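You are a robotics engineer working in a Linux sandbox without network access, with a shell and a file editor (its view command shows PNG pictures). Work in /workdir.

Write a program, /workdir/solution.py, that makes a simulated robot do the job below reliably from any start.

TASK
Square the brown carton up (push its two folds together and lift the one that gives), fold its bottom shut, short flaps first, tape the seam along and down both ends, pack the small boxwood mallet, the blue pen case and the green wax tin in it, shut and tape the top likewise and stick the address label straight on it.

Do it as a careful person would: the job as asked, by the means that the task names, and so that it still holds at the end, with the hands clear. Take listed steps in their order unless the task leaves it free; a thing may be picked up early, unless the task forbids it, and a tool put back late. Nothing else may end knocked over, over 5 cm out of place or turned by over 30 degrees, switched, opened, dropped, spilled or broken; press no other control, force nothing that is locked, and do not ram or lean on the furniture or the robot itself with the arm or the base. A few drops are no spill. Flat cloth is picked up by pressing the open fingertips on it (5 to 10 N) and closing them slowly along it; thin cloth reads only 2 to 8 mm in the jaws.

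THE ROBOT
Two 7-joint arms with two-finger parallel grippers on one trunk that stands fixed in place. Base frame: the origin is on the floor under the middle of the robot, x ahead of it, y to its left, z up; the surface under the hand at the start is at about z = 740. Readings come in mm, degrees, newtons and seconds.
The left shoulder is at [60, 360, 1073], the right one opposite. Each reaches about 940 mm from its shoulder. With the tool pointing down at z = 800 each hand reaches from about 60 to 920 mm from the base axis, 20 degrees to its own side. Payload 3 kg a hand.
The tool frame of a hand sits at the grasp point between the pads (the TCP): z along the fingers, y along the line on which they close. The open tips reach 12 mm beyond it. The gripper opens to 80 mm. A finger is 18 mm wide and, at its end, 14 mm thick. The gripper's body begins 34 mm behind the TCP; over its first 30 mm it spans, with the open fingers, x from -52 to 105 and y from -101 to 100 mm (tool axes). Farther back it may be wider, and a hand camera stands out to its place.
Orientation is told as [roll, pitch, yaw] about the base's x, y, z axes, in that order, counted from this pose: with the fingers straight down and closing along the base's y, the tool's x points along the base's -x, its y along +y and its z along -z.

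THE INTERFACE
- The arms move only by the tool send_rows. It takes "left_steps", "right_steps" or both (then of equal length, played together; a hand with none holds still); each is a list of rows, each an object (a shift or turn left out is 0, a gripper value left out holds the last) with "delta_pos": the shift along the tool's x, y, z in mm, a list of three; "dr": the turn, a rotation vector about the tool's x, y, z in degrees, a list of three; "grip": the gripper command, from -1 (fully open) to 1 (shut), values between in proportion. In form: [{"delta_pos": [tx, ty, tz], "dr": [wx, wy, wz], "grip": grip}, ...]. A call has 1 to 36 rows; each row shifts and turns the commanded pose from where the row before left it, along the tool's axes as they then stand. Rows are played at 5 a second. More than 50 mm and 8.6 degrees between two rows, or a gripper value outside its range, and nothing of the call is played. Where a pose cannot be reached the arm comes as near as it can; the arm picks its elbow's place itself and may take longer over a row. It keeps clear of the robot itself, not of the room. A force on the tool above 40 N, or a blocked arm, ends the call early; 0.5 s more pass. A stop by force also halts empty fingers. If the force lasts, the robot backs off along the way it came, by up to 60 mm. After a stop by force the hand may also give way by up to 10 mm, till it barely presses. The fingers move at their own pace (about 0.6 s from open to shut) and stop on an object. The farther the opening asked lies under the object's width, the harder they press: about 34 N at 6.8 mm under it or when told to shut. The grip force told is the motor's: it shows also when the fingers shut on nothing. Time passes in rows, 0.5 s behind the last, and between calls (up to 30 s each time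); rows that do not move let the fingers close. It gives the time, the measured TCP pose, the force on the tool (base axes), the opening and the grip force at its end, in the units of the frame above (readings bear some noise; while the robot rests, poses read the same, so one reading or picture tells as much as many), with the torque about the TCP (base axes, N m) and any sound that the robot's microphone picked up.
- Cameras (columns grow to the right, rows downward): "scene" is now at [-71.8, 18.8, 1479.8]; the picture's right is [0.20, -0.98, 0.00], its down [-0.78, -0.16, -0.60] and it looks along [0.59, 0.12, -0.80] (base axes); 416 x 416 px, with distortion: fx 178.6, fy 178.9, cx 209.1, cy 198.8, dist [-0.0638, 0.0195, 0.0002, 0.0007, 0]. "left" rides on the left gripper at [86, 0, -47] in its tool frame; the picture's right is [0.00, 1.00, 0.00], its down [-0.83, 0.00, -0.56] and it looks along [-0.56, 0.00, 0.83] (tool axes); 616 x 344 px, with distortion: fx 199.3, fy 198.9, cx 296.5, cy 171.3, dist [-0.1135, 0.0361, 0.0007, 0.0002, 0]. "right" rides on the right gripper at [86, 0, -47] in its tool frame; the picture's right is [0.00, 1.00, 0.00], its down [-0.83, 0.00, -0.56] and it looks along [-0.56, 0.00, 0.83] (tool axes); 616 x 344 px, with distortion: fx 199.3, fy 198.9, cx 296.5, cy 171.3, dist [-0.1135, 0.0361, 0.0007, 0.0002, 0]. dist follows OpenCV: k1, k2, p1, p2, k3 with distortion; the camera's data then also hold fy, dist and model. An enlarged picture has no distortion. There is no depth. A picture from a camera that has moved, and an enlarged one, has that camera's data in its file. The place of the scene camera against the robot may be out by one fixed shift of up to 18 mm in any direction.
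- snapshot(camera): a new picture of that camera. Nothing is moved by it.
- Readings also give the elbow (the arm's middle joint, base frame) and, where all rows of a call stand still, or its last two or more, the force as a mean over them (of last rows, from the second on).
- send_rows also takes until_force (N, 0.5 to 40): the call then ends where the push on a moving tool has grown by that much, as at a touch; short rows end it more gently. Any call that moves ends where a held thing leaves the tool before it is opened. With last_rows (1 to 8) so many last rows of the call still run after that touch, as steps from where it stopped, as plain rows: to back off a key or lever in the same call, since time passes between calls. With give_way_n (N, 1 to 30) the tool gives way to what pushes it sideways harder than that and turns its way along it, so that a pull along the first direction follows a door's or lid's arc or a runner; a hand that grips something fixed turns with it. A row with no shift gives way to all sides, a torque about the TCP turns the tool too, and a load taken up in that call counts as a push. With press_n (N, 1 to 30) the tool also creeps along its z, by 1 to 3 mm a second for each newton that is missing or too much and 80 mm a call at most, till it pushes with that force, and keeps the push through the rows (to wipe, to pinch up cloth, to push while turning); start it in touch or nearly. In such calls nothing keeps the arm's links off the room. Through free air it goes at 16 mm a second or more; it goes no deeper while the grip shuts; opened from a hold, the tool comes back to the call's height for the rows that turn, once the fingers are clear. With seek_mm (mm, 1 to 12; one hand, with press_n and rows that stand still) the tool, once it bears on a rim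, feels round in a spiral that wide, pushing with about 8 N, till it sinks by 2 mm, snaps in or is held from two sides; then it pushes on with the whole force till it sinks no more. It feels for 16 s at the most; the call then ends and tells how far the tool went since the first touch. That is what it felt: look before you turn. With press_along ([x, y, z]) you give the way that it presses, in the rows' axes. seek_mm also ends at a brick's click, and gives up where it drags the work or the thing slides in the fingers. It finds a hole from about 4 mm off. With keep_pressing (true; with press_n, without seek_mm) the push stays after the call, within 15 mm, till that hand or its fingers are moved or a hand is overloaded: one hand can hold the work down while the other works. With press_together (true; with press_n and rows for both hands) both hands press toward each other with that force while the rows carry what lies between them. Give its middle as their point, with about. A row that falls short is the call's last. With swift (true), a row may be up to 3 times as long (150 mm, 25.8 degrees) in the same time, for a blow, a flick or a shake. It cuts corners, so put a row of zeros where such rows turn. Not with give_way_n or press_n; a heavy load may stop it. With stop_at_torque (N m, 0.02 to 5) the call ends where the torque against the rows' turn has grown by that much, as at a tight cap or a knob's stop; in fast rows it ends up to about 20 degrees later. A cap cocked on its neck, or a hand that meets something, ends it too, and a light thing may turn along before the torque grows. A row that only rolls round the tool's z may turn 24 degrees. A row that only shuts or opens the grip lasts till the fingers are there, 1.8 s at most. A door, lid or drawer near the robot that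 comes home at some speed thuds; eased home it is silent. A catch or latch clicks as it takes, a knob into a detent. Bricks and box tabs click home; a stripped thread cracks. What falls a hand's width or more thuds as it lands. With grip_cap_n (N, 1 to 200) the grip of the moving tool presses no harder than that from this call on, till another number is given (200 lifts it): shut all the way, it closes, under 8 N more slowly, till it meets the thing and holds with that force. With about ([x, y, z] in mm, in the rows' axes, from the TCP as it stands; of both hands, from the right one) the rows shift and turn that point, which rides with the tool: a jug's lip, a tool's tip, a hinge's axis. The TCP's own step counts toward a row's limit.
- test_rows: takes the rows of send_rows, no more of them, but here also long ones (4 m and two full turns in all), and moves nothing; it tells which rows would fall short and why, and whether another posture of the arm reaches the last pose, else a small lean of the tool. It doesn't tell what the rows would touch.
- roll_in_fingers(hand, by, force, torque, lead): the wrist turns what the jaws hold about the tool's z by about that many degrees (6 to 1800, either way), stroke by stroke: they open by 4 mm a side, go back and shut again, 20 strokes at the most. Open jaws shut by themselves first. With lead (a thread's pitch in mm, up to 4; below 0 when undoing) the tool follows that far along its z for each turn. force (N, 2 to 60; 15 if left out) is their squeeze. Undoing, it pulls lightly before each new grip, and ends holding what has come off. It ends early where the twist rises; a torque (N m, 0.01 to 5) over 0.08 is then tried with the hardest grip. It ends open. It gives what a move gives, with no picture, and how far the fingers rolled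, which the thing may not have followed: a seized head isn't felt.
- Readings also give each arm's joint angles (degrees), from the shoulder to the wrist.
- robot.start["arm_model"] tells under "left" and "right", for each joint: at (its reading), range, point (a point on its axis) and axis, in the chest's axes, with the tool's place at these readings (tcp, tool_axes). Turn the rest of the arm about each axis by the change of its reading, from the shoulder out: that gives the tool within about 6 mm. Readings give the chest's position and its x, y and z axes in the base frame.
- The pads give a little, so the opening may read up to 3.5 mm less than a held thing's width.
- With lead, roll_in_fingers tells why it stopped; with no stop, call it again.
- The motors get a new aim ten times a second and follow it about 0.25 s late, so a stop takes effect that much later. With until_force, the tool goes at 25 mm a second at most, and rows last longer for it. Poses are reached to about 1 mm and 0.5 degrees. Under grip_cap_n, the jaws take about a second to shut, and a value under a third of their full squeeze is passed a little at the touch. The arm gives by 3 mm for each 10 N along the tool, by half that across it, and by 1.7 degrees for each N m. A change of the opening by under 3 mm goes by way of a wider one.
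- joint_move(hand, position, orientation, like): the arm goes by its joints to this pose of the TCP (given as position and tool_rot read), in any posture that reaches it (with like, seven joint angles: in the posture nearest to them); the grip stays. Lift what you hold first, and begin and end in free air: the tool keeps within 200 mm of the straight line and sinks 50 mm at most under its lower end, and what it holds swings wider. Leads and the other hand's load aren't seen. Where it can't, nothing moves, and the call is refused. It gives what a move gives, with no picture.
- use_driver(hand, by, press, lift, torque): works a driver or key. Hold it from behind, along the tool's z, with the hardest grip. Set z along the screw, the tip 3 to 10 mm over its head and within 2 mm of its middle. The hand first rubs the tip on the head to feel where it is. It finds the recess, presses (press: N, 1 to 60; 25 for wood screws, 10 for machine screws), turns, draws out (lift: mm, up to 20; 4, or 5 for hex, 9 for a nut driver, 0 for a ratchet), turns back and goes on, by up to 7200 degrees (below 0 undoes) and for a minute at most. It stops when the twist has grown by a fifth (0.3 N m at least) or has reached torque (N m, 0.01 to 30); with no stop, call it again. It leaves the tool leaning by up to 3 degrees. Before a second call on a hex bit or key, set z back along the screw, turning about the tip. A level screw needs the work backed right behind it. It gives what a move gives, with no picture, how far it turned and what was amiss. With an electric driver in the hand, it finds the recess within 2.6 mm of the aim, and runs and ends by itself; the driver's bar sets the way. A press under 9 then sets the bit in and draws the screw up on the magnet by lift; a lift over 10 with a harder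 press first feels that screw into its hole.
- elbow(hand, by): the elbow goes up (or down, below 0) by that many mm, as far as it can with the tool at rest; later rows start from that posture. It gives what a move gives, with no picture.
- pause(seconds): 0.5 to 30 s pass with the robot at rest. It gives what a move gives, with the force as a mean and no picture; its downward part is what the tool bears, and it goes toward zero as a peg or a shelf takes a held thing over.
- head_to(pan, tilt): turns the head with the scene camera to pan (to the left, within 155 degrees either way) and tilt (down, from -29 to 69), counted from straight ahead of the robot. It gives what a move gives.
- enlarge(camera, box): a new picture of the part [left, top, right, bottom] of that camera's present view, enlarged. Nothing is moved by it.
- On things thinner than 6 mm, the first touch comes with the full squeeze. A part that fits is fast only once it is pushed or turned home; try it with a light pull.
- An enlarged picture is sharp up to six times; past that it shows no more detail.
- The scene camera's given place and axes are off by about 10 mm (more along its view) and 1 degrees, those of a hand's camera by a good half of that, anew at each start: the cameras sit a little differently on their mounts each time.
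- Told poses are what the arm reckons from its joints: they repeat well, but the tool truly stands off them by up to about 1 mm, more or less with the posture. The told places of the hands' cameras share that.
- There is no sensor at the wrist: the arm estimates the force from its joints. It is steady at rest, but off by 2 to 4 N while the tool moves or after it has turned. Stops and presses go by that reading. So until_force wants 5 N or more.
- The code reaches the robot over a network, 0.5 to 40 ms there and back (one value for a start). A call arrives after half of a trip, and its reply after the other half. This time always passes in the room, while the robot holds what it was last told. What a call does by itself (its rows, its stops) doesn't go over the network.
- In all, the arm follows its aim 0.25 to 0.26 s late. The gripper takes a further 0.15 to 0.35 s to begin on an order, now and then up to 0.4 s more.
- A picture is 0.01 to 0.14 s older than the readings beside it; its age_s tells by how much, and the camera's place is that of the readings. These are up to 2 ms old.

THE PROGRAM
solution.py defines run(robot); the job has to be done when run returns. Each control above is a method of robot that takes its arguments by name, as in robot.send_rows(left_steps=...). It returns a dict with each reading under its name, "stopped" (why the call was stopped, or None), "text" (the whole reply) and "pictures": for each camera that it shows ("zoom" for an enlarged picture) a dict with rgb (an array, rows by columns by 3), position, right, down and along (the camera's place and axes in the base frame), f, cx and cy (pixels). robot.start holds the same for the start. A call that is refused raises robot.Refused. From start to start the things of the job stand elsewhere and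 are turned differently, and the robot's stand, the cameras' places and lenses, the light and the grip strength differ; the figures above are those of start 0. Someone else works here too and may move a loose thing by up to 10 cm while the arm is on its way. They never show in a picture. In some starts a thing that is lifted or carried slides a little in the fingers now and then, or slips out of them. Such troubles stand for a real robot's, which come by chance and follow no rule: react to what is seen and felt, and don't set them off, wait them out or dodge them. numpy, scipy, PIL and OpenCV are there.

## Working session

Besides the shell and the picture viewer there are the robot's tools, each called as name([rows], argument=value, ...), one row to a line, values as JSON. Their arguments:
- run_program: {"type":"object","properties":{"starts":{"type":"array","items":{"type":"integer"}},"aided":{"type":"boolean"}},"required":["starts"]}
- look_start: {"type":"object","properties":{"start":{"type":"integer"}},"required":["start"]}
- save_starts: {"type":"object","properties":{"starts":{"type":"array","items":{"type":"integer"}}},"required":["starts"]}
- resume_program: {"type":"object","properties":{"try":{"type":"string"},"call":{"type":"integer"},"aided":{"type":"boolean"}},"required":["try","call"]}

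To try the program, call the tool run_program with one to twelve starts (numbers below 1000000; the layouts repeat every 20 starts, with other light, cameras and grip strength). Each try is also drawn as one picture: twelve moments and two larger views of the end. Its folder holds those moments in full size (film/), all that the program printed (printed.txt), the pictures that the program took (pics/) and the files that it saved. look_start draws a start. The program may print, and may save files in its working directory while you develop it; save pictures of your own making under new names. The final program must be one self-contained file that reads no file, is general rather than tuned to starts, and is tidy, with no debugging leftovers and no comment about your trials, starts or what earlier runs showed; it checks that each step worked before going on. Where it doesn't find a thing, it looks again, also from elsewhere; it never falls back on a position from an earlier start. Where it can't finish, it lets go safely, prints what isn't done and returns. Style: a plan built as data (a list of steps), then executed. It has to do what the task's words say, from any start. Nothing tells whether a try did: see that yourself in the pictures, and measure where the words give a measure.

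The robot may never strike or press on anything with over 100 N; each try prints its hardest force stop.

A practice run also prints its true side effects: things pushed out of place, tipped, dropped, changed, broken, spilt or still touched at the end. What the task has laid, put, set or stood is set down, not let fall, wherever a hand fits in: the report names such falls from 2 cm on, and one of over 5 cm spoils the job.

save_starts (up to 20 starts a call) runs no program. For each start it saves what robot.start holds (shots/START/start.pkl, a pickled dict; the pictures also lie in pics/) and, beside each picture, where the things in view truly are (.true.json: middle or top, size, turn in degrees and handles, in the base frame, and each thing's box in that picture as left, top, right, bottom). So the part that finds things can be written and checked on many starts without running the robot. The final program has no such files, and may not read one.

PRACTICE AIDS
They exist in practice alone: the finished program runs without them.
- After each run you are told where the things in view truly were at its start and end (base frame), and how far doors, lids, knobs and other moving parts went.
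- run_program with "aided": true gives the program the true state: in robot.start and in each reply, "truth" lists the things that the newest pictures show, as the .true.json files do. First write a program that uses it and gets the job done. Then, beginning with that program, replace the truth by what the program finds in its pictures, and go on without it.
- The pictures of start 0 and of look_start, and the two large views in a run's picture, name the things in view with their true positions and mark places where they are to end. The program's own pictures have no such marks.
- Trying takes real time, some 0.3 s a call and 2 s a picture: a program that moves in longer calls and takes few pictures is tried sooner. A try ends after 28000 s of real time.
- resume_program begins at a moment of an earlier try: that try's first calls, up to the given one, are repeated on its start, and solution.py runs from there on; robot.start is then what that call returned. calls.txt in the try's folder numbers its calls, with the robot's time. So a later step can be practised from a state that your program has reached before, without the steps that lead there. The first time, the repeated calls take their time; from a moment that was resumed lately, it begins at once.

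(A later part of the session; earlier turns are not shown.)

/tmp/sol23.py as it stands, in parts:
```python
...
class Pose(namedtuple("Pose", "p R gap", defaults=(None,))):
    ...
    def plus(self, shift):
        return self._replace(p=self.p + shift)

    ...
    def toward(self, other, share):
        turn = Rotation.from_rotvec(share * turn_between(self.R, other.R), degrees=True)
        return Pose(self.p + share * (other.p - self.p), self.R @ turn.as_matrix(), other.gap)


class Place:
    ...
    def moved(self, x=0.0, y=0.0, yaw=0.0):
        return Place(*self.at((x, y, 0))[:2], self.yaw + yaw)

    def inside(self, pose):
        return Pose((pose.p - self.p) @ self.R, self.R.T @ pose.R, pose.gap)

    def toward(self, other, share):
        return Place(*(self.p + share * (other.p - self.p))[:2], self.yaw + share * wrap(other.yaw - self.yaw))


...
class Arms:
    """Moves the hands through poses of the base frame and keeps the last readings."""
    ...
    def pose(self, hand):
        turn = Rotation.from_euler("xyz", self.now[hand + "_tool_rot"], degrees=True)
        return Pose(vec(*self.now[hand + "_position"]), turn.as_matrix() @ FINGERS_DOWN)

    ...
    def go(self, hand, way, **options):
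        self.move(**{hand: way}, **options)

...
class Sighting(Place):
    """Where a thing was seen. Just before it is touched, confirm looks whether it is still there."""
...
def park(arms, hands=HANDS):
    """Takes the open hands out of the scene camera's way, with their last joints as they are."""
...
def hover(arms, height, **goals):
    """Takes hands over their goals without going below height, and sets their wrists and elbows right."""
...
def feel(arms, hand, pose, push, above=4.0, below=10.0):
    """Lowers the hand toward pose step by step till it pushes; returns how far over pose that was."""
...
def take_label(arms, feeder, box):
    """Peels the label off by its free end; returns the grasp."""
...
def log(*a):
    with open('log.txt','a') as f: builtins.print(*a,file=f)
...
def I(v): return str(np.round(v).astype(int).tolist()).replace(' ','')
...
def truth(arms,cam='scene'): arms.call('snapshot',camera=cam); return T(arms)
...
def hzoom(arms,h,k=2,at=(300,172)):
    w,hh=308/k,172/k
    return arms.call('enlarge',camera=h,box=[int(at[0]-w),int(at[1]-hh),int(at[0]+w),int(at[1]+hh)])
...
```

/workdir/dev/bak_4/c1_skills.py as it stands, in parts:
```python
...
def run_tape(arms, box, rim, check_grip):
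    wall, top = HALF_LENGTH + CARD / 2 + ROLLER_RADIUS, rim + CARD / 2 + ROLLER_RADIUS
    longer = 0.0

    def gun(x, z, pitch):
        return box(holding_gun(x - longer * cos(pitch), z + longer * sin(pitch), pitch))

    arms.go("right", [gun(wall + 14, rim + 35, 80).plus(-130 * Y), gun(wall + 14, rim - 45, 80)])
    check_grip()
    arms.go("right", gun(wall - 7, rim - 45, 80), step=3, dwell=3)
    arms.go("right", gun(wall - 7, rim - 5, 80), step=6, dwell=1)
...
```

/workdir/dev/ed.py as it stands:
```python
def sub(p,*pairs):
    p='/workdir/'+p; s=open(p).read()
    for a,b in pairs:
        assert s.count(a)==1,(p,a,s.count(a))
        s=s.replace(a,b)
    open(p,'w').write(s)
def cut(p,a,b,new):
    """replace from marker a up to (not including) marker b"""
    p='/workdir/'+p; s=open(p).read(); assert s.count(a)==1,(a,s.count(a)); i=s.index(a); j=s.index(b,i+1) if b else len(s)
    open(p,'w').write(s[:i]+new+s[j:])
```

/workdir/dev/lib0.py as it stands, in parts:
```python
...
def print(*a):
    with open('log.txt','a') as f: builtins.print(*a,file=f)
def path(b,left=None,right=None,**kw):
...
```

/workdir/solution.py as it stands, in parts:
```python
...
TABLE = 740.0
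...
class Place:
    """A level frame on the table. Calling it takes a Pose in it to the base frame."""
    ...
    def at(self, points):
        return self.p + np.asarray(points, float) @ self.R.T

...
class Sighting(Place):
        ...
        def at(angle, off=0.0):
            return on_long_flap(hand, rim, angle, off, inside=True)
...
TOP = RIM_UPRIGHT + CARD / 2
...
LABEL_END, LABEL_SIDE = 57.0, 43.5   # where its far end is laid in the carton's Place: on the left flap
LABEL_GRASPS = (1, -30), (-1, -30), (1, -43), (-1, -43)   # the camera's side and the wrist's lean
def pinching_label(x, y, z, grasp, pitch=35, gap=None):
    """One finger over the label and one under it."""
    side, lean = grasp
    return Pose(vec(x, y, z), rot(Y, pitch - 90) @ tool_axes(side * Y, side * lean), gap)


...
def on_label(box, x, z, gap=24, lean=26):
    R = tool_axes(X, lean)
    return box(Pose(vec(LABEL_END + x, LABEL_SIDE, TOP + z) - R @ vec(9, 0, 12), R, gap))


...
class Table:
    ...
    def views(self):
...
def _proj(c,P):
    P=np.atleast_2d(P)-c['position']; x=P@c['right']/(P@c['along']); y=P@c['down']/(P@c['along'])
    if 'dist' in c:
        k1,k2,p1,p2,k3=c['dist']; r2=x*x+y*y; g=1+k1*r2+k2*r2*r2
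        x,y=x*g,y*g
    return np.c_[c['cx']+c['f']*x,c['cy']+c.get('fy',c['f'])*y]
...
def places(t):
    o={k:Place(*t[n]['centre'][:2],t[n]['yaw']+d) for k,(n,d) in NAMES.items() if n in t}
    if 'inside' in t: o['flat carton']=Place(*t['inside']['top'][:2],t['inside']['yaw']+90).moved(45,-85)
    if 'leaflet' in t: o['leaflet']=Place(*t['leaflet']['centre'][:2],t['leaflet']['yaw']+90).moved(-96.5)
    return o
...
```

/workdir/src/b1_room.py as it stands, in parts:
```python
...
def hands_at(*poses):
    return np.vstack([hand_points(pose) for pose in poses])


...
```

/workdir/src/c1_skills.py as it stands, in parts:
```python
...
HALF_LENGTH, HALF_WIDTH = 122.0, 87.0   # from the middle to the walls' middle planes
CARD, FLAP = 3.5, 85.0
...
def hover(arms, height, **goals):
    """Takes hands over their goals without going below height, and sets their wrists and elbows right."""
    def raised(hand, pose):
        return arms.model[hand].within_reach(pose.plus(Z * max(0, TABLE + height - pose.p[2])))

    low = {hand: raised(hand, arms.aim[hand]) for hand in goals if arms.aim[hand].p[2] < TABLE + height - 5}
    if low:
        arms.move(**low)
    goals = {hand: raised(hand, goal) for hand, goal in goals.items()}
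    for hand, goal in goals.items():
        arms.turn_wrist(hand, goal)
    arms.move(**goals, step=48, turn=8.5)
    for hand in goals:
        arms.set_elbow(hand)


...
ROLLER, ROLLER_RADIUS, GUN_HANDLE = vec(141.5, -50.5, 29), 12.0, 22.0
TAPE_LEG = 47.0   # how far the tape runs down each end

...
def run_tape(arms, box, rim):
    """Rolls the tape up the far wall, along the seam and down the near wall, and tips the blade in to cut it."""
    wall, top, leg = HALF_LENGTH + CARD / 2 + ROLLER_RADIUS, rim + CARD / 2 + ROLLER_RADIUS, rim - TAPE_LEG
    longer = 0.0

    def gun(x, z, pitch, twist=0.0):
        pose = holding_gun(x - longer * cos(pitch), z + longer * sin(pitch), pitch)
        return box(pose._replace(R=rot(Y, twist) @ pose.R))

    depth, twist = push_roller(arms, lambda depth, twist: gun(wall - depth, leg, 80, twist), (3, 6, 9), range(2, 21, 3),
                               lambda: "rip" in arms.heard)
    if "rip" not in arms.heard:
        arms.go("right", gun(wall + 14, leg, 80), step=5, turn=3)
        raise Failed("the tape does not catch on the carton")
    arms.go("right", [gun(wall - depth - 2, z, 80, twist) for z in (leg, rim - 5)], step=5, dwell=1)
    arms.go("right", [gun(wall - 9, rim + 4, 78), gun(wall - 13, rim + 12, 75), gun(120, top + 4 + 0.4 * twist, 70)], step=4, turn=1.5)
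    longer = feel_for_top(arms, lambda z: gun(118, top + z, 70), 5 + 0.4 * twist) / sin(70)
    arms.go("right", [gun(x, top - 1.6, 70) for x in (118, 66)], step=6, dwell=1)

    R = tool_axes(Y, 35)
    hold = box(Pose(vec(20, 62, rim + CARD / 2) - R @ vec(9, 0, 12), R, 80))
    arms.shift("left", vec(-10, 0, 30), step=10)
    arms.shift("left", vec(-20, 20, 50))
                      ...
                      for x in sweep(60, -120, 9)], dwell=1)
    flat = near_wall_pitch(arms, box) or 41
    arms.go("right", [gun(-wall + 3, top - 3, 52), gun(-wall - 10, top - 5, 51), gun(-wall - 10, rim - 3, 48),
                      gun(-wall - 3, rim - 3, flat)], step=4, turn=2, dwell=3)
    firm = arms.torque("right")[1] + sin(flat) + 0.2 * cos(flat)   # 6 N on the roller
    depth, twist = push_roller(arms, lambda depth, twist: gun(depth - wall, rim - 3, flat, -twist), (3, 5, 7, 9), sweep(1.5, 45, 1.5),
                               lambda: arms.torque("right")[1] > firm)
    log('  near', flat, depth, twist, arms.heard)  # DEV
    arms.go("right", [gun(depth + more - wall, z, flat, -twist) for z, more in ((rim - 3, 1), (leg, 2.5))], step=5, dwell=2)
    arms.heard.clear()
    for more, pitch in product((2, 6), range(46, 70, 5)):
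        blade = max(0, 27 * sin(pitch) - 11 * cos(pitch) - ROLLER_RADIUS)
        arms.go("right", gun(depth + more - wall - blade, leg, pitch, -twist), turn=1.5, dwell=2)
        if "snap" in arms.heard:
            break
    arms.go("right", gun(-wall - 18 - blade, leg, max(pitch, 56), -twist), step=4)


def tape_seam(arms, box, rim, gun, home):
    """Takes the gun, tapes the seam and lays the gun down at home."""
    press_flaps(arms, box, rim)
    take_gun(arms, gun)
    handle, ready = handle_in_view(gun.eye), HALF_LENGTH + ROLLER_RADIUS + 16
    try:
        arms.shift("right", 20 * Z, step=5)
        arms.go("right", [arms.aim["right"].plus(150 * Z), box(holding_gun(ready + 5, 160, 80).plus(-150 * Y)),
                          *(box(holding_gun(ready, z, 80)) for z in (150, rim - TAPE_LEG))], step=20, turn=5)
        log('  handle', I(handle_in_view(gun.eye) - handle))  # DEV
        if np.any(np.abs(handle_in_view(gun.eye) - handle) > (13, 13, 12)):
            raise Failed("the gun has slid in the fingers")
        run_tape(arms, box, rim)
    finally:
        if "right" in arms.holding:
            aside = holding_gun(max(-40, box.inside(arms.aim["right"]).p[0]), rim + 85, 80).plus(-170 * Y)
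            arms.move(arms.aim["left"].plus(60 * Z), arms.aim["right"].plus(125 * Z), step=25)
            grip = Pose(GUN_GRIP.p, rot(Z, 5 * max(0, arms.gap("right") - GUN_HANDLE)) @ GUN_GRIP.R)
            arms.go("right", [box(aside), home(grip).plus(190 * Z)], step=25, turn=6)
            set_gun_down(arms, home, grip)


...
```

```bash
cd /workdir && sed 's/ [a-z][a-z]:-\?[0-9]*//g' runs/089_start23/log.txt | grep "^G\|FAIL\|NO RIP\|tape \[\|handle\|SLID\|near\|stray\|return" | cut -c1-150 | head -14; echo; sed 's/ [a-z][a-z]:-\?[0-9]*//g' runs/086_start23/log.txt | sed -n '/== tape the/,$p' | grep -v " hover \| swing \|states\|seen\|confirm\|let_go\|tape \[\|take_gun\|press_fl" | sed 's/lF\[[-0-9,]*\] //' | cut -c1-150 | head -64
```

```text
  tape [[0.43, 0.56, 0.37, 0.44, 0.45], [-0.02, 0.1, -0.09, -0.02, 0.0]]
  handle [2,0,7]
G x270.1 z-46.5 p79 T-0.13 F[ 1.3 -4.2] gap21.9 c[0,1,29] h[-93,-16,30] J[103,96,78,36] 
G x269.6 z-46.4 p79 T-0.42 F[ 2.3 -4.9] gap21.9 c[0,1,29] h[-93,-17,29] J[104,97,79,35]  rip
G x268.5 z-4.3 p78 T-0.53 F[ 3.7 -4.8] gap21.9 c[1,1,29] h[-93,-17,29] J[104,96,78,39]  rip
G x255.0 z18.5 p70 T0.34 F[-0.6 -3.4] gap21.9 c[1,0,28] h[-93,-17,29] J[112,97,78,30]  rip
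G x252.8 z19.3 p70 T0.27 F[-1.  -4.7] gap21.9 c[1,0,29] h[-93,-17,30] J[113,97,78,30] 
G x252.3 z18.7 p70 T0.25 F[-0.7 -4.4] gap21.9 c[0,1,29] h[-93,-17,30] J[113,97,78,30] 
G x253.1 z16.8 p70 T0.23 F[ 0.5 -3. ] gap21.9 c[0,1,29] h[-93,-18,30] J[113,97,78,30] 
G x252.9 z16.2 p70 T0.23 F[-0.2 -4. ] gap21.9 c[0,0,29] h[-93,-18,30] J[113,97,78,30] 
G x252.6 z14.5 p70 T0.20 F[-0.8 -2.9] gap21.9 c[1,0,29] h[-93,-17,30] J[113,97,78,29] 
G x252.9 z13.7 p70 T0.17 F[ 0.4 -3.6] gap21.9 c[0,1,29] h[-93,-17,30] J[113,97,78,29] 
G x253.9 z13.4 p70 T-0.05 F[ 0.8 -1.1] gap21.9 c[1,1,29] h[-93,-17,30] J[113,97,78,29] 
G x202.1 z13.7 p70 T0.18 F[0.9 1.3] gap21.9 c[0,1,29] h[-93,-18,30] J[123,99,78,26]  rip

== tape the bottom
203 grasp t457 r[540,-422,774] F[-1,-1,-1] g22 
205 tape_seam t458 r[540,-422,794] F[-1,-2,-5] g22 
206 tape_seam t460 r[540,-423,899] F[0,-1,1] g0 C[551,46,877]y178t90 stopped in row 7 (right hand): the held thing left the tool; the commanded pose i
FAIL tape the bottom Failed('stopped in row 7 (right hand): the held thing left the tool; the commanded pose is now the measured one') ['tape:1869', '
  roll [563,-382,795] 0.0757
  stray (553,-413,19) 0.98 False (613,-368,-159) 0.51 False (435,-460,49) 0.08 False (461,-388,-116) 0.08 False (383,-471,-161) 0.54 True (564,-445,19
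227 grasp t493 r[537,-435,772] F[-3,-2,-1] g22 
229 tape_seam t494 r[538,-436,793] F[-2,-2,0] g22 SLID[-31,17,24] 
230 tape_seam t502 r[699,-162,1068] F[0,-1,-3] g22 SLID[-30,17,26] 
231 tape_seam t504 r[698,-49,1050] F[0,1,-5] g22 
  handle [-45,-34,-38]
234 tape_seam t506 l[474,-38,998] F[1,1,-2] g61 r[699,-49,1174] F[0,1,-6] g22 C[547,47,876]y178t90 
235 tape_seam t512 r[532,-425,963] F[-1,-2,-4] g22 
236 set_gun_down t514 r[533,-425,798] F[-2,-2,-2] g22 
237 set_gun_down t515 r[533,-426,793] F[1,2,-4] g22 stopped in row 4 (right hand): the force on the tool changed by as much as was asked; the commande
238 set_gun_down t516 r[533,-426,793] F[1,1,0] g30 
239 set_gun_down t518 r[523,-427,973] F[0,1,0] g30 
FAIL tape the bottom Failed('the gun has slid in the fingers') ['tape:1869', 'tape_seam:1021']
  roll [568,-363,795] 0.0763
  stray (556,-399,20) 0.98 False (616,-355,-160) 0.51 False (494,-432,-178) 0.19 False (426,-427,9) 0.11 False (387,-460,-160) 0.54 True (568,-431,20)
260 grasp t550 r[541,-422,772] F[0,0,0] g22 
262 tape_seam t552 r[541,-422,792] F[0,1,-4] g22 
263 tape_seam t560 r[700,-160,1066] F[2,0,-4] g22 
264 tape_seam t562 r[699,-47,1048] F[2,1,-5] g22 
  handle [5,3,5]
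267 push_roller t564 r[682,-47,1048] F[4,2,-4] g22 
268 push_roller t565 r[680,-47,1048] F[6,2,-4] g22 
269 push_roller t566 r[678,-47,1048] F[8,1,-3] g22 
270 push_roller t567 r[678,-48,1048] F[7,-1,-5] g22 
271 push_roller t568 r[678,-48,1048] F[8,2,-4] g23 SLID[-27,20,5] C[546,46,876]y179t90 
272 push_roller t570 r[678,-48,1049] F[9,-1,-5] g24 
273 push_roller t571 r[679,-48,1048] F[10,0,-3] g25 
274 push_roller t572 r[679,-48,1048] F[10,0,-1] g26 SLID[-27,23,5] 
275 push_roller t574 r[680,-49,1049] F[9,0,-3] g27 C[545,46,876]y179t90 
276 push_roller t575 r[680,-49,1049] F[12,0,-3] g28 SLID[-28,27,5] 
277 run_tape t577 r[698,-46,1047] F[2,1,-4] g22 SLID[-38,18,6] 
278 tape_seam t579 l[472,-38,998] F[0,1,1] g60 r[700,-46,1172] F[2,1,-3] g22 C[546,47,876]y179t90 
279 tape_seam t585 r[534,-422,964] F[2,2,-4] g22 
280 set_gun_down t587 r[534,-423,798] F[1,0,-3] g22 
281 set_gun_down t589 r[534,-424,774] F[-1,0,-1] g22 
282 set_gun_down t590 r[534,-424,773] F[1,1,-1] g30 
283 set_gun_down t592 r[523,-427,973] F[-1,-1,-2] g30 
FAIL tape the bottom Failed('the tape does not catch on the carton') ['tape:1869', 'tape_seam:1022', 'run_tape:977']
  roll [575,-358,795] 0.0776
  stray (563,-394,20) 0.97 False (623,-349,-159) 0.51 False (501,-427,-178) 0.19 False (428,-423,8) 0.09 False (394,-454,-160) 0.55 True (575,-426,20)
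304 grasp t624 r[548,-416,772] F[-1,0,-1] g22 
306 tape_seam t625 r[549,-416,791] F[0,-2,-6] g22 
307 tape_seam t633 r[699,-158,1064] F[0,1,-3] g22 
308 tape_seam t634 r[698,-46,1046] F[0,1,-3] g22 
  handle [4,2,4]
311 push_roller t637 r[681,-46,1046] F[2,2,-3] g22 
312 push_roller t638 r[679,-46,1046] F[4,2,-4] g22 
313 push_roller t639 r[677,-46,1046] F[5,2,-4] g22 
314 push_roller t640 r[677,-46,1046] F[7,0,-4] g22 
315 push_roller t642 r[676,-47,1047] F[7,2,-7] g23 SLID[-27,20,4] 
316 push_roller t643 r[678,-47,1047] F[8,1,-5] g24 
317 push_roller t644 r[678,-47,1047] F[8,1,-5] g25 
318 push_roller t646 r[678,-47,1047] F[9,1,-5] g26 SLID[-27,24,4] C[544,47,876]y179t90 
319 push_roller t647 r[678,-48,1047] F[10,1,-5] g27 
320 push_roller t648 r[678,-48,1047] F[12,0,-4] g28 SLID[-27,27,5] C[543,47,876]y179t90 
321 run_tape t650 r[698,-46,1046] F[0,3,-5] g22 SLID[-37,17,5] 
322 tape_seam t652 l[472,-37,997] F[1,2,0] g60 r[699,-46,1171] F[0,2,-6] g22 C[543,48,876]y179t90 
323 tape_seam t658 r[534,-424,962] F[-1,3,-5] g22 
```

```bash
cd /workdir && cat > /tmp/a.py <<'E'
import pickle,numpy as np,cv2,sys
exec(open('solution.py').read())
def load(p):
    o=[]
    with open(p,'rb') as f:
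        while True:
            try:o.append(pickle.load(f))
            except EOFError: return o
ims=[]
for v in load('runs/086_start23/views.pkl'):
    g=v['truth'].get('blue tape gun')
    if g and 'follow' in v['fn'] and v['picture']['f']>700:
        P=Place(*g['centre'][:2],g['yaw']); x,y=_proj(v['picture'],P.at((125,-30,30)))[0]; h,w=v['picture']['rgb'].shape[:2]
        if 0<x<w and 0<y<h: ims.append(cv2.resize(cv2.getRectSubPix(v['picture']['rgb'],(150,150),(float(x),float(y))),(400,400),interpolation=cv2.INTER_CUBIC)); print(v['fn'],g['centre'],g['tilt'])
cv2.imwrite('view/g.png',np.hstack(ims[1:6])[...,::-1])
E
python3 /tmp/a.py; grep -l "(right hand): the held thing left" runs/*/log.txt | while read f; do echo $f $(sed -n '/(right hand): the held thing left/,$p' $f | grep -c rip) $(grep -c "not catch" $f); done
```

```text
['follow', 'locate', 'look_around', 'attempt'] [554.0, -400.0, 769.0] 0
['follow', 'locate', 'look_around', 'attempt'] [554.0, -400.0, 769.0] 0
['follow', 'locate', 'tape', 'attempt'] [554.0, -400.0, 769.0] 0
['follow', 'locate', 'tape', 'attempt'] [554.0, -413.0, 769.0] 0
['follow', 'locate', 'tape', 'attempt'] [557.0, -399.0, 769.0] 0
['follow', 'locate', 'tape', 'attempt'] [564.0, -394.0, 769.0] 0
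['follow', 'locate', 'tape', 'attempt'] [564.0, -396.0, 769.0] 0
['follow', 'search', 'locate', 'tape'] [565.0, -395.0, 769.0] 0
runs/059_start1/log.txt 0 0
runs/067_start5/log.txt 0 0
runs/068_start1/log.txt 0 0
runs/069_start5/log.txt 0 0
runs/071_start5/log.txt 0 0
runs/075_start5/log.txt 0 0
runs/077_start5/log.txt 0 1
runs/078_start15/log.txt 0 0
runs/083_start20/log.txt 0 0
runs/083_start28/log.txt 17 0
runs/083_start31/log.txt 9 0
runs/083_start38/log.txt 16 0
runs/086_start23/log.txt 0 4
runs/086_start27/log.txt 8 0
runs/086_start35/log.txt 0 0
runs/088_start23/log.txt 0 0
```

View /workdir/view/g.png

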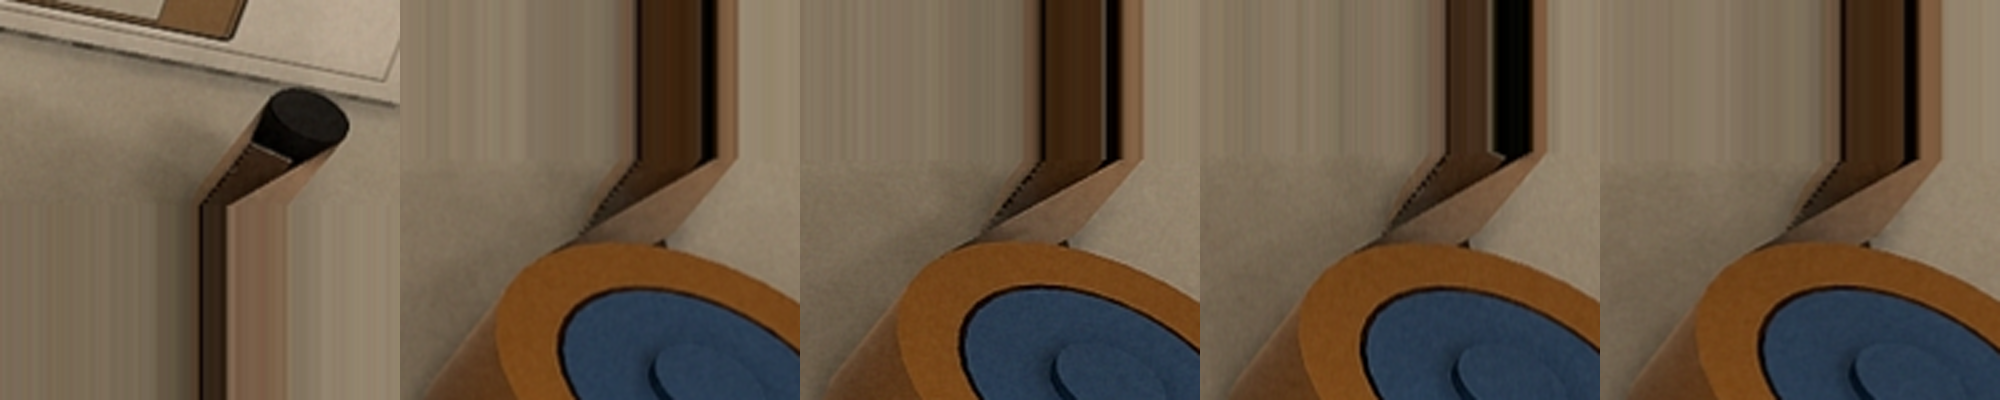

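```bash
cd /workdir && for r in 077_start5 083_start28 083_start31 083_start38 086_start27 086_start35; do echo == $r; sed 's/ [a-z][a-z]:-\?[0-9]*//g' runs/$r/log.txt | grep "right hand): the held\|FAIL tape\|near \|thud" | sed 's/lF\[[-0-9,]*\] //' | cut -c1-130 | head -7; done
```

```text
== 077_start5
71 tape_seam t495 r[522,-414,1079] F[0,0,-1] g0 C[552,89,876]y180t90 heard: thud / stopped in row 22 (right hand): the held thing 
FAIL tape Failed('stopped in row 22 (right hand): the held thing left the tool; the commanded pose is now the measured one') ['tap
FAIL tape Failed('stopped in row 4 (right hand): the force on the tool passed its limit at 40 N (the readings are from after the s
FAIL tape Failed('the gun cannot be brought back') ['keep_room:1706', 'return_gun:1725']
FAIL tape Failed('the tape does not catch on the carton') ['tape:1791', 'tape_seam:990', 'run_tape:950', 'catch_tape:937']
== 083_start28
  near 41 9 2 ['rip']
FAIL tape the bottom Failed('the tape does not run along the whole seam and down the end') ['tape:1826']
  near 41 9 5 ['rip']
FAIL tape the bottom Failed('the tape does not run along the whole seam and down the end') ['tape:1826']
  near 41 9 5 ['rip']
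FAIL tape the bottom Failed('the tape does not run along the whole seam and down the end') ['tape:1826']
  near 41 9 2 ['rip']
== 083_start31
FAIL tape the bottom Failed('the gun has slid in the fingers') ['tape:1820', 'tape_seam:1005']
FAIL tape the bottom Failed('the gun has slid in the fingers') ['tape:1820', 'tape_seam:1005']
FAIL tape the bottom Failed('the gun has slid in the fingers') ['tape:1820', 'tape_seam:1005']
FAIL tape the bottom Failed('the gun has slid in the fingers') ['tape:1820', 'tape_seam:1005']
  near 41 3 0 ['rip']
567 tape_seam t1082 r[445,-427,903] F[0,0,0] g0 stopped in row 8 (right hand): the held thing left the tool; the commanded pose is
FAIL tape the top Failed('stopped in row 8 (right hand): the held thing left the tool; the commanded pose is now the measured one'
== 083_start38
180 tape_seam t353 r[546,-340,885] F[-1,1,-2] g0 C[540,98,876]y179t90 stopped in row 7 (right hand): the held thing left the tool;
FAIL tape the bottom Failed('stopped in row 7 (right hand): the held thing left the tool; the commanded pose is now the measured o
  near 26 3 0 ['rip']
  near 26 3 0 ['rip']
== 086_start27
182 tape_seam t352 r[495,-348,912] F[-2,0,0] g0 C[483,106,877]y-173t90 stopped in row 8 (right hand): the held thing left the tool
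FAIL tape the bottom Failed('stopped in row 8 (right hand): the held thing left the tool; the commanded pose is now the measured o
  near 41 9 36.0 ['rip']
== 086_start35
  near 26 9 36.0 ['rip']
  near 26 9 36.0 ['rip']
496 tape_seam t935 r[404,-408,964] F[0,0,0] g0 heard: thud
497 set_gun_down t936 r[405,-408,940] F[0,1,-1] g0 stopped in row 3 (right hand): the held thing left the tool; the commanded pose
FAIL tape the top Failed('stopped in row 3 (right hand): the held thing left the tool; the commanded pose is now the measured one'
```

```bash
cd /workdir && cat > /tmp/a.py <<'E'
import json,sys,numpy as np
def show(r):
    t={x['name']:x for x in r['truth']}; g=t.get('blue tape gun')
    print(r['right_position'],r['right_tool_rot'],r['right_wrist_force'],r['right_wrist_torque'],r['right_finger_gap'],g and {k:g[k] for k in('centre','yaw','tilt','size','handles')},t['brown carton']['centre'],t['brown carton']['yaw'],[(n[13:],x['now']) for n,x in t.items() if 'bottom flap' in n],r['tail'].split('\n')[1:2])
R=[json.loads(l) for l in open('runs/086_start23/replies.jsonl')]
for n in(264,268,312): show(R[n-1])
R=[json.loads(l) for l in open('runs/089_start23/replies.jsonl')]
n=[i for i,r in enumerate(R) if 'rip' in r['tail']][0]
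for k in(n-1,n): show(R[k])
E
python3 /tmp/a.py; sed 's/ [a-z][a-z]:-\?[0-9]*//g' runs/077_start5/log.txt | grep -B22 "not catch" | grep "catch_\|grasp\|handle" | cut -c1-130; ls runs/086_start23 runs/086_start23/film
```

```text
[699.4, -47.0, 1047.5] [89.4, 80.4, -2.1] [2.4, 1.2, -4.8] [-0.23, 0.26, 0.26] 21.9 {'centre': [721.0, -44.0, 1023.0], 'yaw': 0.0, 'tilt': 90, 'size': [307.0, 125.0, 58.0], 'handles': [[689.0, -43.0, 1112.0]]} [547.0, 46.0, 876.0] 178.0 [('right bottom flap', 90.0), ('back bottom flap', 90.3), ('front bottom flap', 90.3), ('left bottom flap', 90.0)] []
[679.9, -46.9, 1047.7] [87.6, 79.2, -4.0] [6.4, 1.7, -4.2] [-0.29, -0.52, 0.09] 21.9 {'centre': [702.0, -44.0, 1024.0], 'yaw': -2.0, 'tilt': 90, 'size': [307.0, 125.0, 58.0], 'handles': [[668.0, -43.0, 1113.0]]} [547.0, 46.0, 876.0] 178.0 [('right bottom flap', 90.0), ('back bottom flap', 90.3), ('front bottom flap', 90.3), ('left bottom flap', 90.0)] []
[678.7, -45.9, 1046.5] [89.4, 79.2, -2.0] [3.6, 1.6, -4.2] [-0.22, -0.48, -0.29] 21.9 {'centre': [701.0, -43.0, 1023.0], 'yaw': 1.0, 'tilt': 90, 'size': [307.0, 125.0, 58.0], 'handles': [[666.0, -43.0, 1111.0]]} [545.0, 47.0, 876.0] 179.0 [('right bottom flap', 90.0), ('front bottom flap', 90.3), ('back bottom flap', 90.3), ('left bottom flap', 90.0)] []
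[685.4, -48.6, 1052.3] [90.9, 79.4, -0.8] [1.3, -0.1, -4.2] [-0.27, -0.13, -0.25] 21.9 {'centre': [708.0, -44.0, 1029.0], 'yaw': 1.0, 'tilt': 90, 'size': [307.0, 125.0, 58.0], 'handles': [[674.0, -44.0, 1117.0]]} [551.0, 46.0, 876.0] 179.0 [('right bottom flap', 90.0), ('back bottom flap', 90.3), ('front bottom flap', 90.3), ('left bottom flap', 90.0)] []
[683.1, -48.7, 1052.4] [91.2, 78.8, -0.5] [2.3, -0.9, -4.9] [-0.17, -0.42, -0.34] 21.9 {'centre': [706.0, -44.0, 1029.0], 'yaw': 1.0, 'tilt': 91, 'size': [307.0, 125.0, 58.0], 'handles': [[670.0, -44.0, 1117.0]]} [551.0, 46.0, 876.0] 179.0 [('right bottom flap', 90.0), ('back bottom flap', 90.3), ('front bottom flap', 90.3), ('left bottom flap', 90.0)] ['heard: rip']
204 grasp t694 lF[4,2,12] r[520,-447,773] F[-1,1,0] g22 
  handle 
208 catch_tape t707 lF[2,1,13] r[690,0,1052] F[3,0,-4] g22 
209 catch_tape t708 lF[2,0,13] r[687,0,1052] F[7,1,-5] g22 
210 catch_tape t709 lF[1,1,14] r[684,0,1052] F[8,1,-4] g22 
211 catch_tape t710 lF[0,1,13] r[686,-1,1051] F[8,1,-5] g22 C[552,91,877]y179t90 
212 catch_tape t712 lF[0,0,13] r[685,-1,1051] F[10,2,-6] g23 SLID[-36,19,17] C[552,91,876]y179t90 
213 catch_tape t713 lF[0,0,13] r[686,-1,1051] F[8,3,-3] g24 C[551,91,876]y179t90 
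214 catch_tape t715 lF[0,0,13] r[686,-1,1052] F[10,3,-2] g25 SLID[-35,23,17] 
215 catch_tape t716 lF[0,0,14] r[686,-1,1052] F[11,2,-3] g26 
216 catch_tape t717 lF[-1,0,13] r[687,-1,1052] F[10,3,-2] g27 SLID[-34,27,18] 
217 catch_tape t719 lF[-1,0,13] r[686,-1,1052] F[11,2,-2] g28 
218 catch_tape t721 lF[-2,1,13] r[707,0,1052] F[1,0,-4] g22 SLID[-43,17,17] 
FAIL tape Failed('the tape does not catch on the carton') ['tape:1791', 'tape_seam:990', 'run_tape:950', 'catch_tape:937']
runs/086_start23:
calls.txt
film
film.png
hand.pkl
log.txt
pics
printed.txt
replies.jsonl
solution.py
state.pkl
views.pkl

runs/086_start23/film:
00_0s.png
01_22s.png
02_70s.png
03_102s.png
04_162s.png
05_206s.png
06_269s.png
07_337s.png
08_422s.png
09_529s.png
10_658s.png
11_815s.png
```

```bash
cd /workdir && cat > /tmp/a.py <<'E'
import json,sys,glob,numpy as np
for d in sorted(glob.glob('runs/0[78]*_start*/replies.jsonl')):
    R=[json.loads(l) for l in open(d)]; out=[]; last=-99
    for i,r in enumerate(R):
        if 'rip' in r['tail']:
            if i-last>45:
                g={x['name']:x for x in r.get('truth',[])}.get('blue tape gun')
                if g: out.append(round(g['centre'][2]-(1029 if g['centre'][2]>990 else 945)))
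            last=i
    if out: print(d[5:-14].replace('start',''),out,end='; ')
E
python3 /tmp/a.py; python3 -c "
import cv2,numpy as np
cv2.imwrite('view/f.png',np.hstack([cv2.imread(f'runs/086_start{s}/far_{r}.png') for s,r in((20,187),(21,103),(35,103))]))"
```

```text
078_11 [0]; 078_17 [-1, -3]; 078_19 [-2, -4, -1]; 078_3 [-3, 0]; 078_4 [-1, -3, -4, 0, 0, -3]; 078_6 [-2, 1, 0, -2]; 079_3 [1]; 083_20 [-2]; 083_21 [-2, -2]; 083_22 [1, 2]; 083_25 [0, -2, -1, 1, -1, 1, -2, 1]; 083_27 [-1, 1, 2, 1, -1]; 083_28 [1, -1, 0, 0, -4, 0]; 083_29 [-1, -1]; 083_31 [-4, -1]; 083_33 [-3, 1]; 083_34 [-1, 1]; 083_36 [-1, -5]; 083_38 [-3, 1]; 084_25 [3]; 085_25 [0]; 086_20 [-3, -3]; 086_21 [-2, -3]; 086_24 [-2, -4]; 086_25 [-2, -1]; 086_26 [-2, -1]; 086_27 [0]; 086_30 [0, 1]; 086_32 [0, 0]; 086_35 [-3, -2]; 086_37 [1, -1]; 086_39 [-2, -1]; 089_23 [0]; 7:- Label 76x114 on feeder at z=815, overhangs ~25mm toward robot. Leaflet: label on top, long side along seam, near one long edge; tape ~50 down each end.[ WARN:0@0.022] global loadsave.cpp:275 findDecoder imread_('runs/086_start35/far_103.png'): can't open/read file: check file path/integrity
Traceback (most recent call last):
  File "<string>", line 3, in <module>
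    cv2.imwrite('view/f.png',np.hstack([cv2.imread(f'runs/086_start{s}/far_{r}.png') for s,r in((20,187),(21,103),(35,103))]))
                             ~~~~~~~~~^^^^^^^^^^^^^^^^^^^^^^^^^^^^^^^^^^^^^^^^^^^^^^^^^^^^^^^^^^^^^^^^^^^^^^^^^^^^^^^^^^^^^^^
ValueError: all the input arrays must have same number of dimensions, but the array at index 0 has 3 dimension(s) and the array at index 2 has 1 dimension(s)
```

```bash
cd /workdir && python3 -c "
import cv2,numpy as np
cv2.imwrite('view/f.png',np.hstack([cv2.imread(f'runs/{s}/far_{r}.png') for s,r in(('089_start23',187),('086_start30',103),('086_start21',103))]))" && echo ok
```

```text
ok
```

View /workdir/view/f.png

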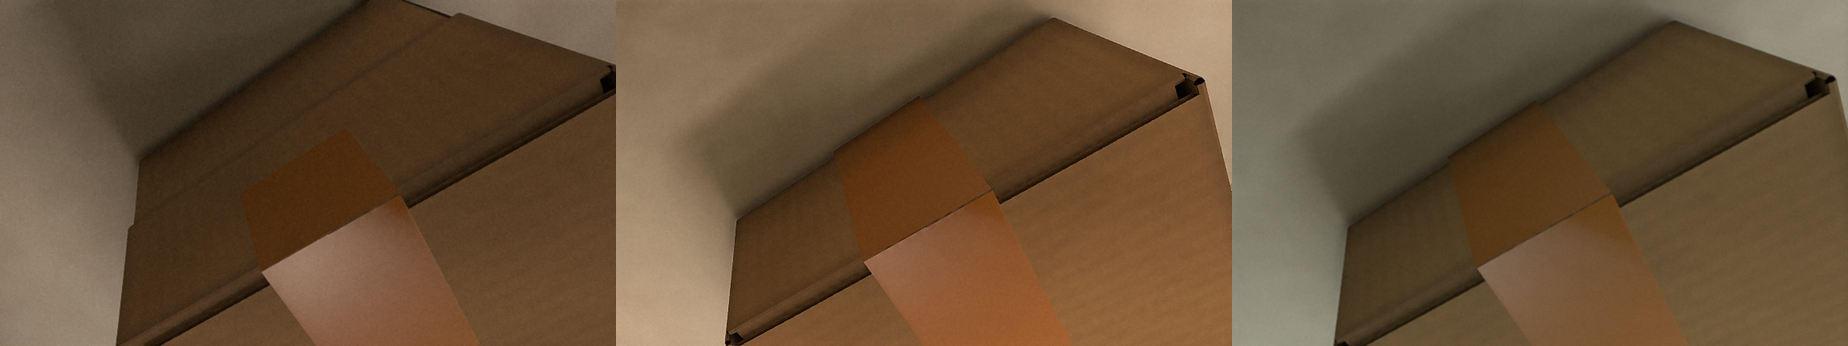

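```bash
cd /workdir && cat > /tmp/a.py <<'E'
import sys; sys.path.insert(0,'dev')
from ed import sub
sub('src/c1_skills.py',
("TAPE_LEG = 47.0   # how far the tape runs down each end","FAR_LEG, NEAR_LEG = 39.0, 47.0   # how far under the rim the roller begins and ends; the tape reaches a little farther"),
("    wall, top, leg = HALF_LENGTH + CARD / 2 + ROLLER_RADIUS, rim + CARD / 2 + ROLLER_RADIUS, rim - TAPE_LEG\n    longer = 0.0",
 "    wall, top = HALF_LENGTH + CARD / 2 + ROLLER_RADIUS, rim + CARD / 2 + ROLLER_RADIUS\n    first, last, longer = rim - FAR_LEG, rim - NEAR_LEG, 0.0"),
("gun(wall - depth, leg, 80, twist)","gun(wall - depth, first, 80, twist)"),
("gun(wall + 14, leg, 80)","gun(wall + 14, first, 80)"),
("for z in (leg, rim - 5)","for z in (first, rim - 5)"),
("(leg, 2.5)","(last, 2.5)"),
("wall - blade, leg, pitch","wall - blade, last, pitch"),
("18 - blade, leg, max","18 - blade, last, max"),
("rim - TAPE_LEG))","rim - FAR_LEG))"),
("step=48, turn=8.5","step=46, turn=8.3"))
E
python3 /tmp/a.py; grep -n "TAPE_LEG\|\bleg\b" src/*.py
cat > /tmp/a.py <<'E'
import pickle,json,glob
exec(open('solution.py').read())
for s in range(20):
    t={x['name']:x for x in json.load(open(glob.glob(f'shots/{s}/pics/*scene.true.json')[0]))} if glob.glob(f'shots/{s}/pics/*scene.true.json') else {}
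    P=places(t); print(s,P.get('feeder'),P.get('flat carton'),end='; ')
print()
box=Place(0,0)
for g in LABEL_GRASPS:
    o=[]
    for x,z,p in((-98,43,52),(-122,45,52),(-115,40,66),(-115,38,72)):
        H=hands_at(box(pinching_label(LABEL_END+x,LABEL_SIDE,TOP+z,g,p,14))); H=H[(abs(H[:,0])<128)&(abs(H[:,1])<93)]
        Rr=hands_at(on_label(box,-18,-4)); H2=hands_at(box(pinching_label(LABEL_END+x,LABEL_SIDE,TOP+z,g,p,14)))
        o.append((round(H[:,2].min()-TABLE-TOP),round(np.linalg.norm(H2[:,None]-Rr,axis=-1).min())))
    print(g,o)
E
python3 /tmp/a.py; grep -B3 -A3 "steps farther" runs/086_start30/log.txt | cut -c1-250 | head; cat src/b1_room.py | head -70
```

```text
src/f_room.py:53:                         hands_at(on_short_flap(1, rim, 0, 18), holding_gun(wall + 4, rim - TAPE_LEG, 80).with_gap(22),
567 hover t1052 l[489,100,1035] F[3,-2,0] g14 
568 hover t1055 l[438,287,1099] F[2,-3,2] g80 
569 swing t1056 l[437,288,1099] F[4,-3,4] g80 q[-5,-32,20,145,-3,65,2] 
FAIL stick the label on Refused('row 1 steps farther than a row can; nothing moved') ['label:1927', 'bring_to_box:1899', 'park:719', 'hover:785', 'try_move:245', '_send:272', 'call:2009', 'call:214', 'call:67', '_answer:53']
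570 let_go t1058 l[438,288,1098] F[3,-4,3] g80 r[637,-120,930] F[1,-1,0] g44 
571 let_go t1060 l[436,282,1148] F[3,-3,3] g80 r[648,-119,977] F[0,0,-1] g44 
572 hover t1061 r[647,-120,1035] F[0,-1,1] g44 


# ---------------------------------------------------------------- shapes and free room

LEAFLET_LEAN = 27.0
HEAD = vec(-70, 0, 1480)

# A block is (x, y, half length, half width, corner radius, height) in its thing's Place.
SHAPES = {
    "pen case": [(0, 0, 75, 20, 0, 24)],
    "tin": [(0, 0, 28, 28, 28, 24)],
    "mallet": [(-52, 0, 46, 27, 8, 54), (45, 0, 53, 14, 5, 42)],    # x toward the handle
    "feeder": [(26, 0, 59, 60, 0, 76), (0, 0, 57, 38, 0, 76)],      # from the label's middle, x away from its free end
    "gun": [(-88, -17, 66, 11, 0, 46), (35, 10, 53, 53, 53, 60), (70, -40, 84, 23, 0, 60)],
    "leaflet": [(98 + x / 2, 0, 98 - x / 2, 212, 0, 1.97 * (x + 12)) for x in range(0, 130, 12)],   # from its foot
    "table": [(0, 515, 2000, 500, 0, 2000), (1200, 0, 500, 2000, 0, 2000)],   # from its near left corner: the walls
    "flat carton": [(0, 0, 137, 206, 0, 13)],
    "shut carton": [(0, 0, 124, 89, 0, 245)],
    "taped carton": [(0, 0, 124, 89, 0, 105)],
    "open carton": [(0, 0, 124, 89, 0, 190), (0, 0, 122, 155, 0, 165)],
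}


def lattice(xs, ys, zs, pitch=15):
    axes = [np.linspace(a, b, 2 + int(abs(b - a) / pitch)) for a, b in (xs, ys, zs)]
    return np.stack(np.meshgrid(*axes), -1).reshape(-1, 3)


HAND = np.vstack([lattice((-20, 20), (-102, 102), (-34, -40)), lattice((-30, 30), (-102, 102), (-60, -95), 25),
                  lattice((-52, -30), (-16, 16), (-44, -82), 25), lattice((75, 110), (-22, 22), (-50, -85), 25),
                  lattice((-45, 45), (-45, 45), (-110, -260), 40)])
FLAT = lattice((-137, 137), (-206, 206), (5, 5), 20)[::2]
STANDING = lattice((-124, 124), (-89, 89), (5, 5), 20)[::2]


def hand_points(pose):
    finger = lattice((-10, 10), (pose.gap / 2, pose.gap / 2 + 15), (12, -34))
    return pose.p + np.vstack([HAND, finger, finger * (1, -1, 1)]) @ pose.R.T


def hands_at(*poses):
    return np.vstack([hand_points(pose) for pose in poses])


def outline(name, place):
    """Points all over a thing, at a low height."""
    points = []
    for x, y, a, b, radius, _ in SHAPES[name]:
        a, b = a - 0.2 * radius, b - 0.2 * radius
        points.append(lattice((x - a, x + a), (y - b, y + b), (5, 5))[::2])
    return place.at(np.vstack(points))


def clearance(points, things):
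    """The least distance from the points to the things, a dict of Places; below 0 inside one."""
    least = np.inf
    for name, place in things.items():
        local = (points - place.p) @ place.R
        for x, y, a, b, radius, height in SHAPES[name]:
            over = np.abs(local[:, :2] - (x, y)) - (a - radius, b - radius)
            beside = np.linalg.norm(np.maximum(over, 0), axis=1) + np.minimum(over.max(axis=1), 0) - radius
            least = min(least, np.maximum(beside, local[:, 2] - height).min())
    return least


def without(things, *names):
    return {name: place for name, place in things.items() if name not in names}Traceback (most recent call last):
  File "/tmp/a.py", line 4, in <module>
    t={x['name']:x for x in json.load(open(glob.glob(f'shots/{s}/pics/*scene.true.json')[0]))} if glob.glob(f'shots/{s}/pics/*scene.true.json') else {}
       ~^^^^^^^^
TypeError: string indices must be integers, not 'str'
```

```bash
cd /workdir && sed -i 's/rim - TAPE_LEG, 80/rim - FAR_LEG, 80/' src/f_room.py && cat > /tmp/a.py <<'E'
import pickle,json,glob
exec(open('solution.py').read())
for s in range(20):
    j=json.load(open(glob.glob(f'shots/{s}/pics/*scene.true.json')[0])); j=[v for v in j.values() if isinstance(v,list)][0]
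    P=places({x['name'].replace('brown carton ',''):x for x in j}); print(s,P.get('feeder'),P.get('flat carton'),end='; ')
print()
box=Place(0,0)
for g in LABEL_GRASPS:
    o=[]
    for x,z,p in((-98,43,52),(-122,45,52),(-115,40,66),(-115,38,72)):
        H=hands_at(box(pinching_label(LABEL_END+x,LABEL_SIDE,TOP+z,g,p,14))); H=H[(abs(H[:,0])<128)&(abs(H[:,1])<93)]
        Rr=hands_at(on_label(box,-18,-4)); H2=hands_at(box(pinching_label(LABEL_END+x,LABEL_SIDE,TOP+z,g,p,14)))
        o.append((round(H[:,2].min()-TABLE-TOP),round(np.linalg.norm(H2[:,None]-Rr,axis=-1).min())))
    print(g,o)
E
python3 /tmp/a.py
```

```text
0 (570,235,0) (410,-90,0); 1 (826,132,10) (551,-88,-5); 2 (549,287,-15) (381,12,5); 3 (645,288,-17) (436,-74,25); 4 (775,293,-12) (634,-124,6); 5 (742,199,13) (539,-129,-16); 6 (738,172,-18) (610,-67,65); 7 (682,224,-11) (403,-61,17); 8 (612,317,-30) (413,-23,-24); 9 (751,279,29) (578,-112,15); 10 (831,202,-27) (581,-92,-18); 11 (563,295,-18) (431,-85,9); 12 (683,290,-22) (567,-24,-29); 13 (570,235,0) (410,-90,0); 14 (770,235,0) (610,-90,0); 15 (590,333,4) (444,-32,-8); 16 (720,212,1) (422,-100,8); 17 (624,163,-23) (394,-125,14); 18 (656,322,-5) (426,-12,21); 19 (696,108,1) (547,-75,18); 
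(1, -30) [(4, 18), (19, 33), (17, 7), (17, 1)]
(-1, -30) [(4, 18), (19, 33), (17, 7), (17, 1)]
(1, -43) [(-2, 17), (18, 29), (17, 3), (16, 4)]
(-1, -43) [(-2, 17), (1, 29), (-4, 3), (-5, 4)]
```

```bash
cd /workdir && cat > dev/t_label.py <<'E'
TOP=11.0
def _run(robot):
    arms=Arms(robot); park(arms); P=places(truth(arms)); feeder=P['feeder']; box=Place(min(P['flat carton'].x+40,560),P['flat carton'].y+60)
    V={(826,132):(-3,0),(742,199):(-5,0),(751,279):(-2,0),(831,202):(-3,1),(696,108):(-5,1),(775,293):(-7,1)}
    off,new=V[min(V,key=lambda k:np.hypot(k[0]-feeder.x,k[1]-feeder.y))]
    log('off',off,new)
    grasp=take_label(arms,Sighting(feeder.moved(off),None,None),box)
    def at(x, z, pitch, gap=None):
        return box(pinching_label(LABEL_END + x, LABEL_SIDE, TOP + z, grasp, pitch, gap))
    ims=[]
    def shot():
        ims.append(cv2.resize(hzoom(arms,'left',2,(300,200))['pictures']['zoom']['rgb'][...,::-1],(320,180)))
        t=truth(arms); L=t.get('address label'); log('   L',I((L['centre']-box.p)@box.R),round(L['tilt']),I(box.inside(arms.pose('left')).p),I(t['brown carton']['centre'])) if L else 0
    arms.go("left", [at(-79, 135, 35), at(-79, 92, 35)], step=25, turn=5, dwell=3)
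    arms.go("left", [at(-80, 77, 35), at(-90, 60, 42), at(-96, 48, 54)], step=4)
    hover(arms, 260, right=on_label(box, 30, 40))
    x=-16 if new else -8
    arms.go("right", [on_label(box, 30, 40), on_label(box, x, 8)])
    feel(arms,'right',on_label(box,x,0),8)
    shot()
    arms.go("left", at(-96, 48, 54, 14), dwell=3); shot()
    for s in(.33,.66,1):
        arms.go("left", at(-96,48,54).toward(at(-122, 42, 64) if new else at(-122,48,54),s), step=3); shot()
    arms.go("left", [at(-140, 62, 52), at(-140, 75, 52).plus(60 * Y)]); shot()
    cv2.imwrite('label.png',np.hstack(ims))
E
dev/mk dev/t_label.py
```

```text
(no output)
```

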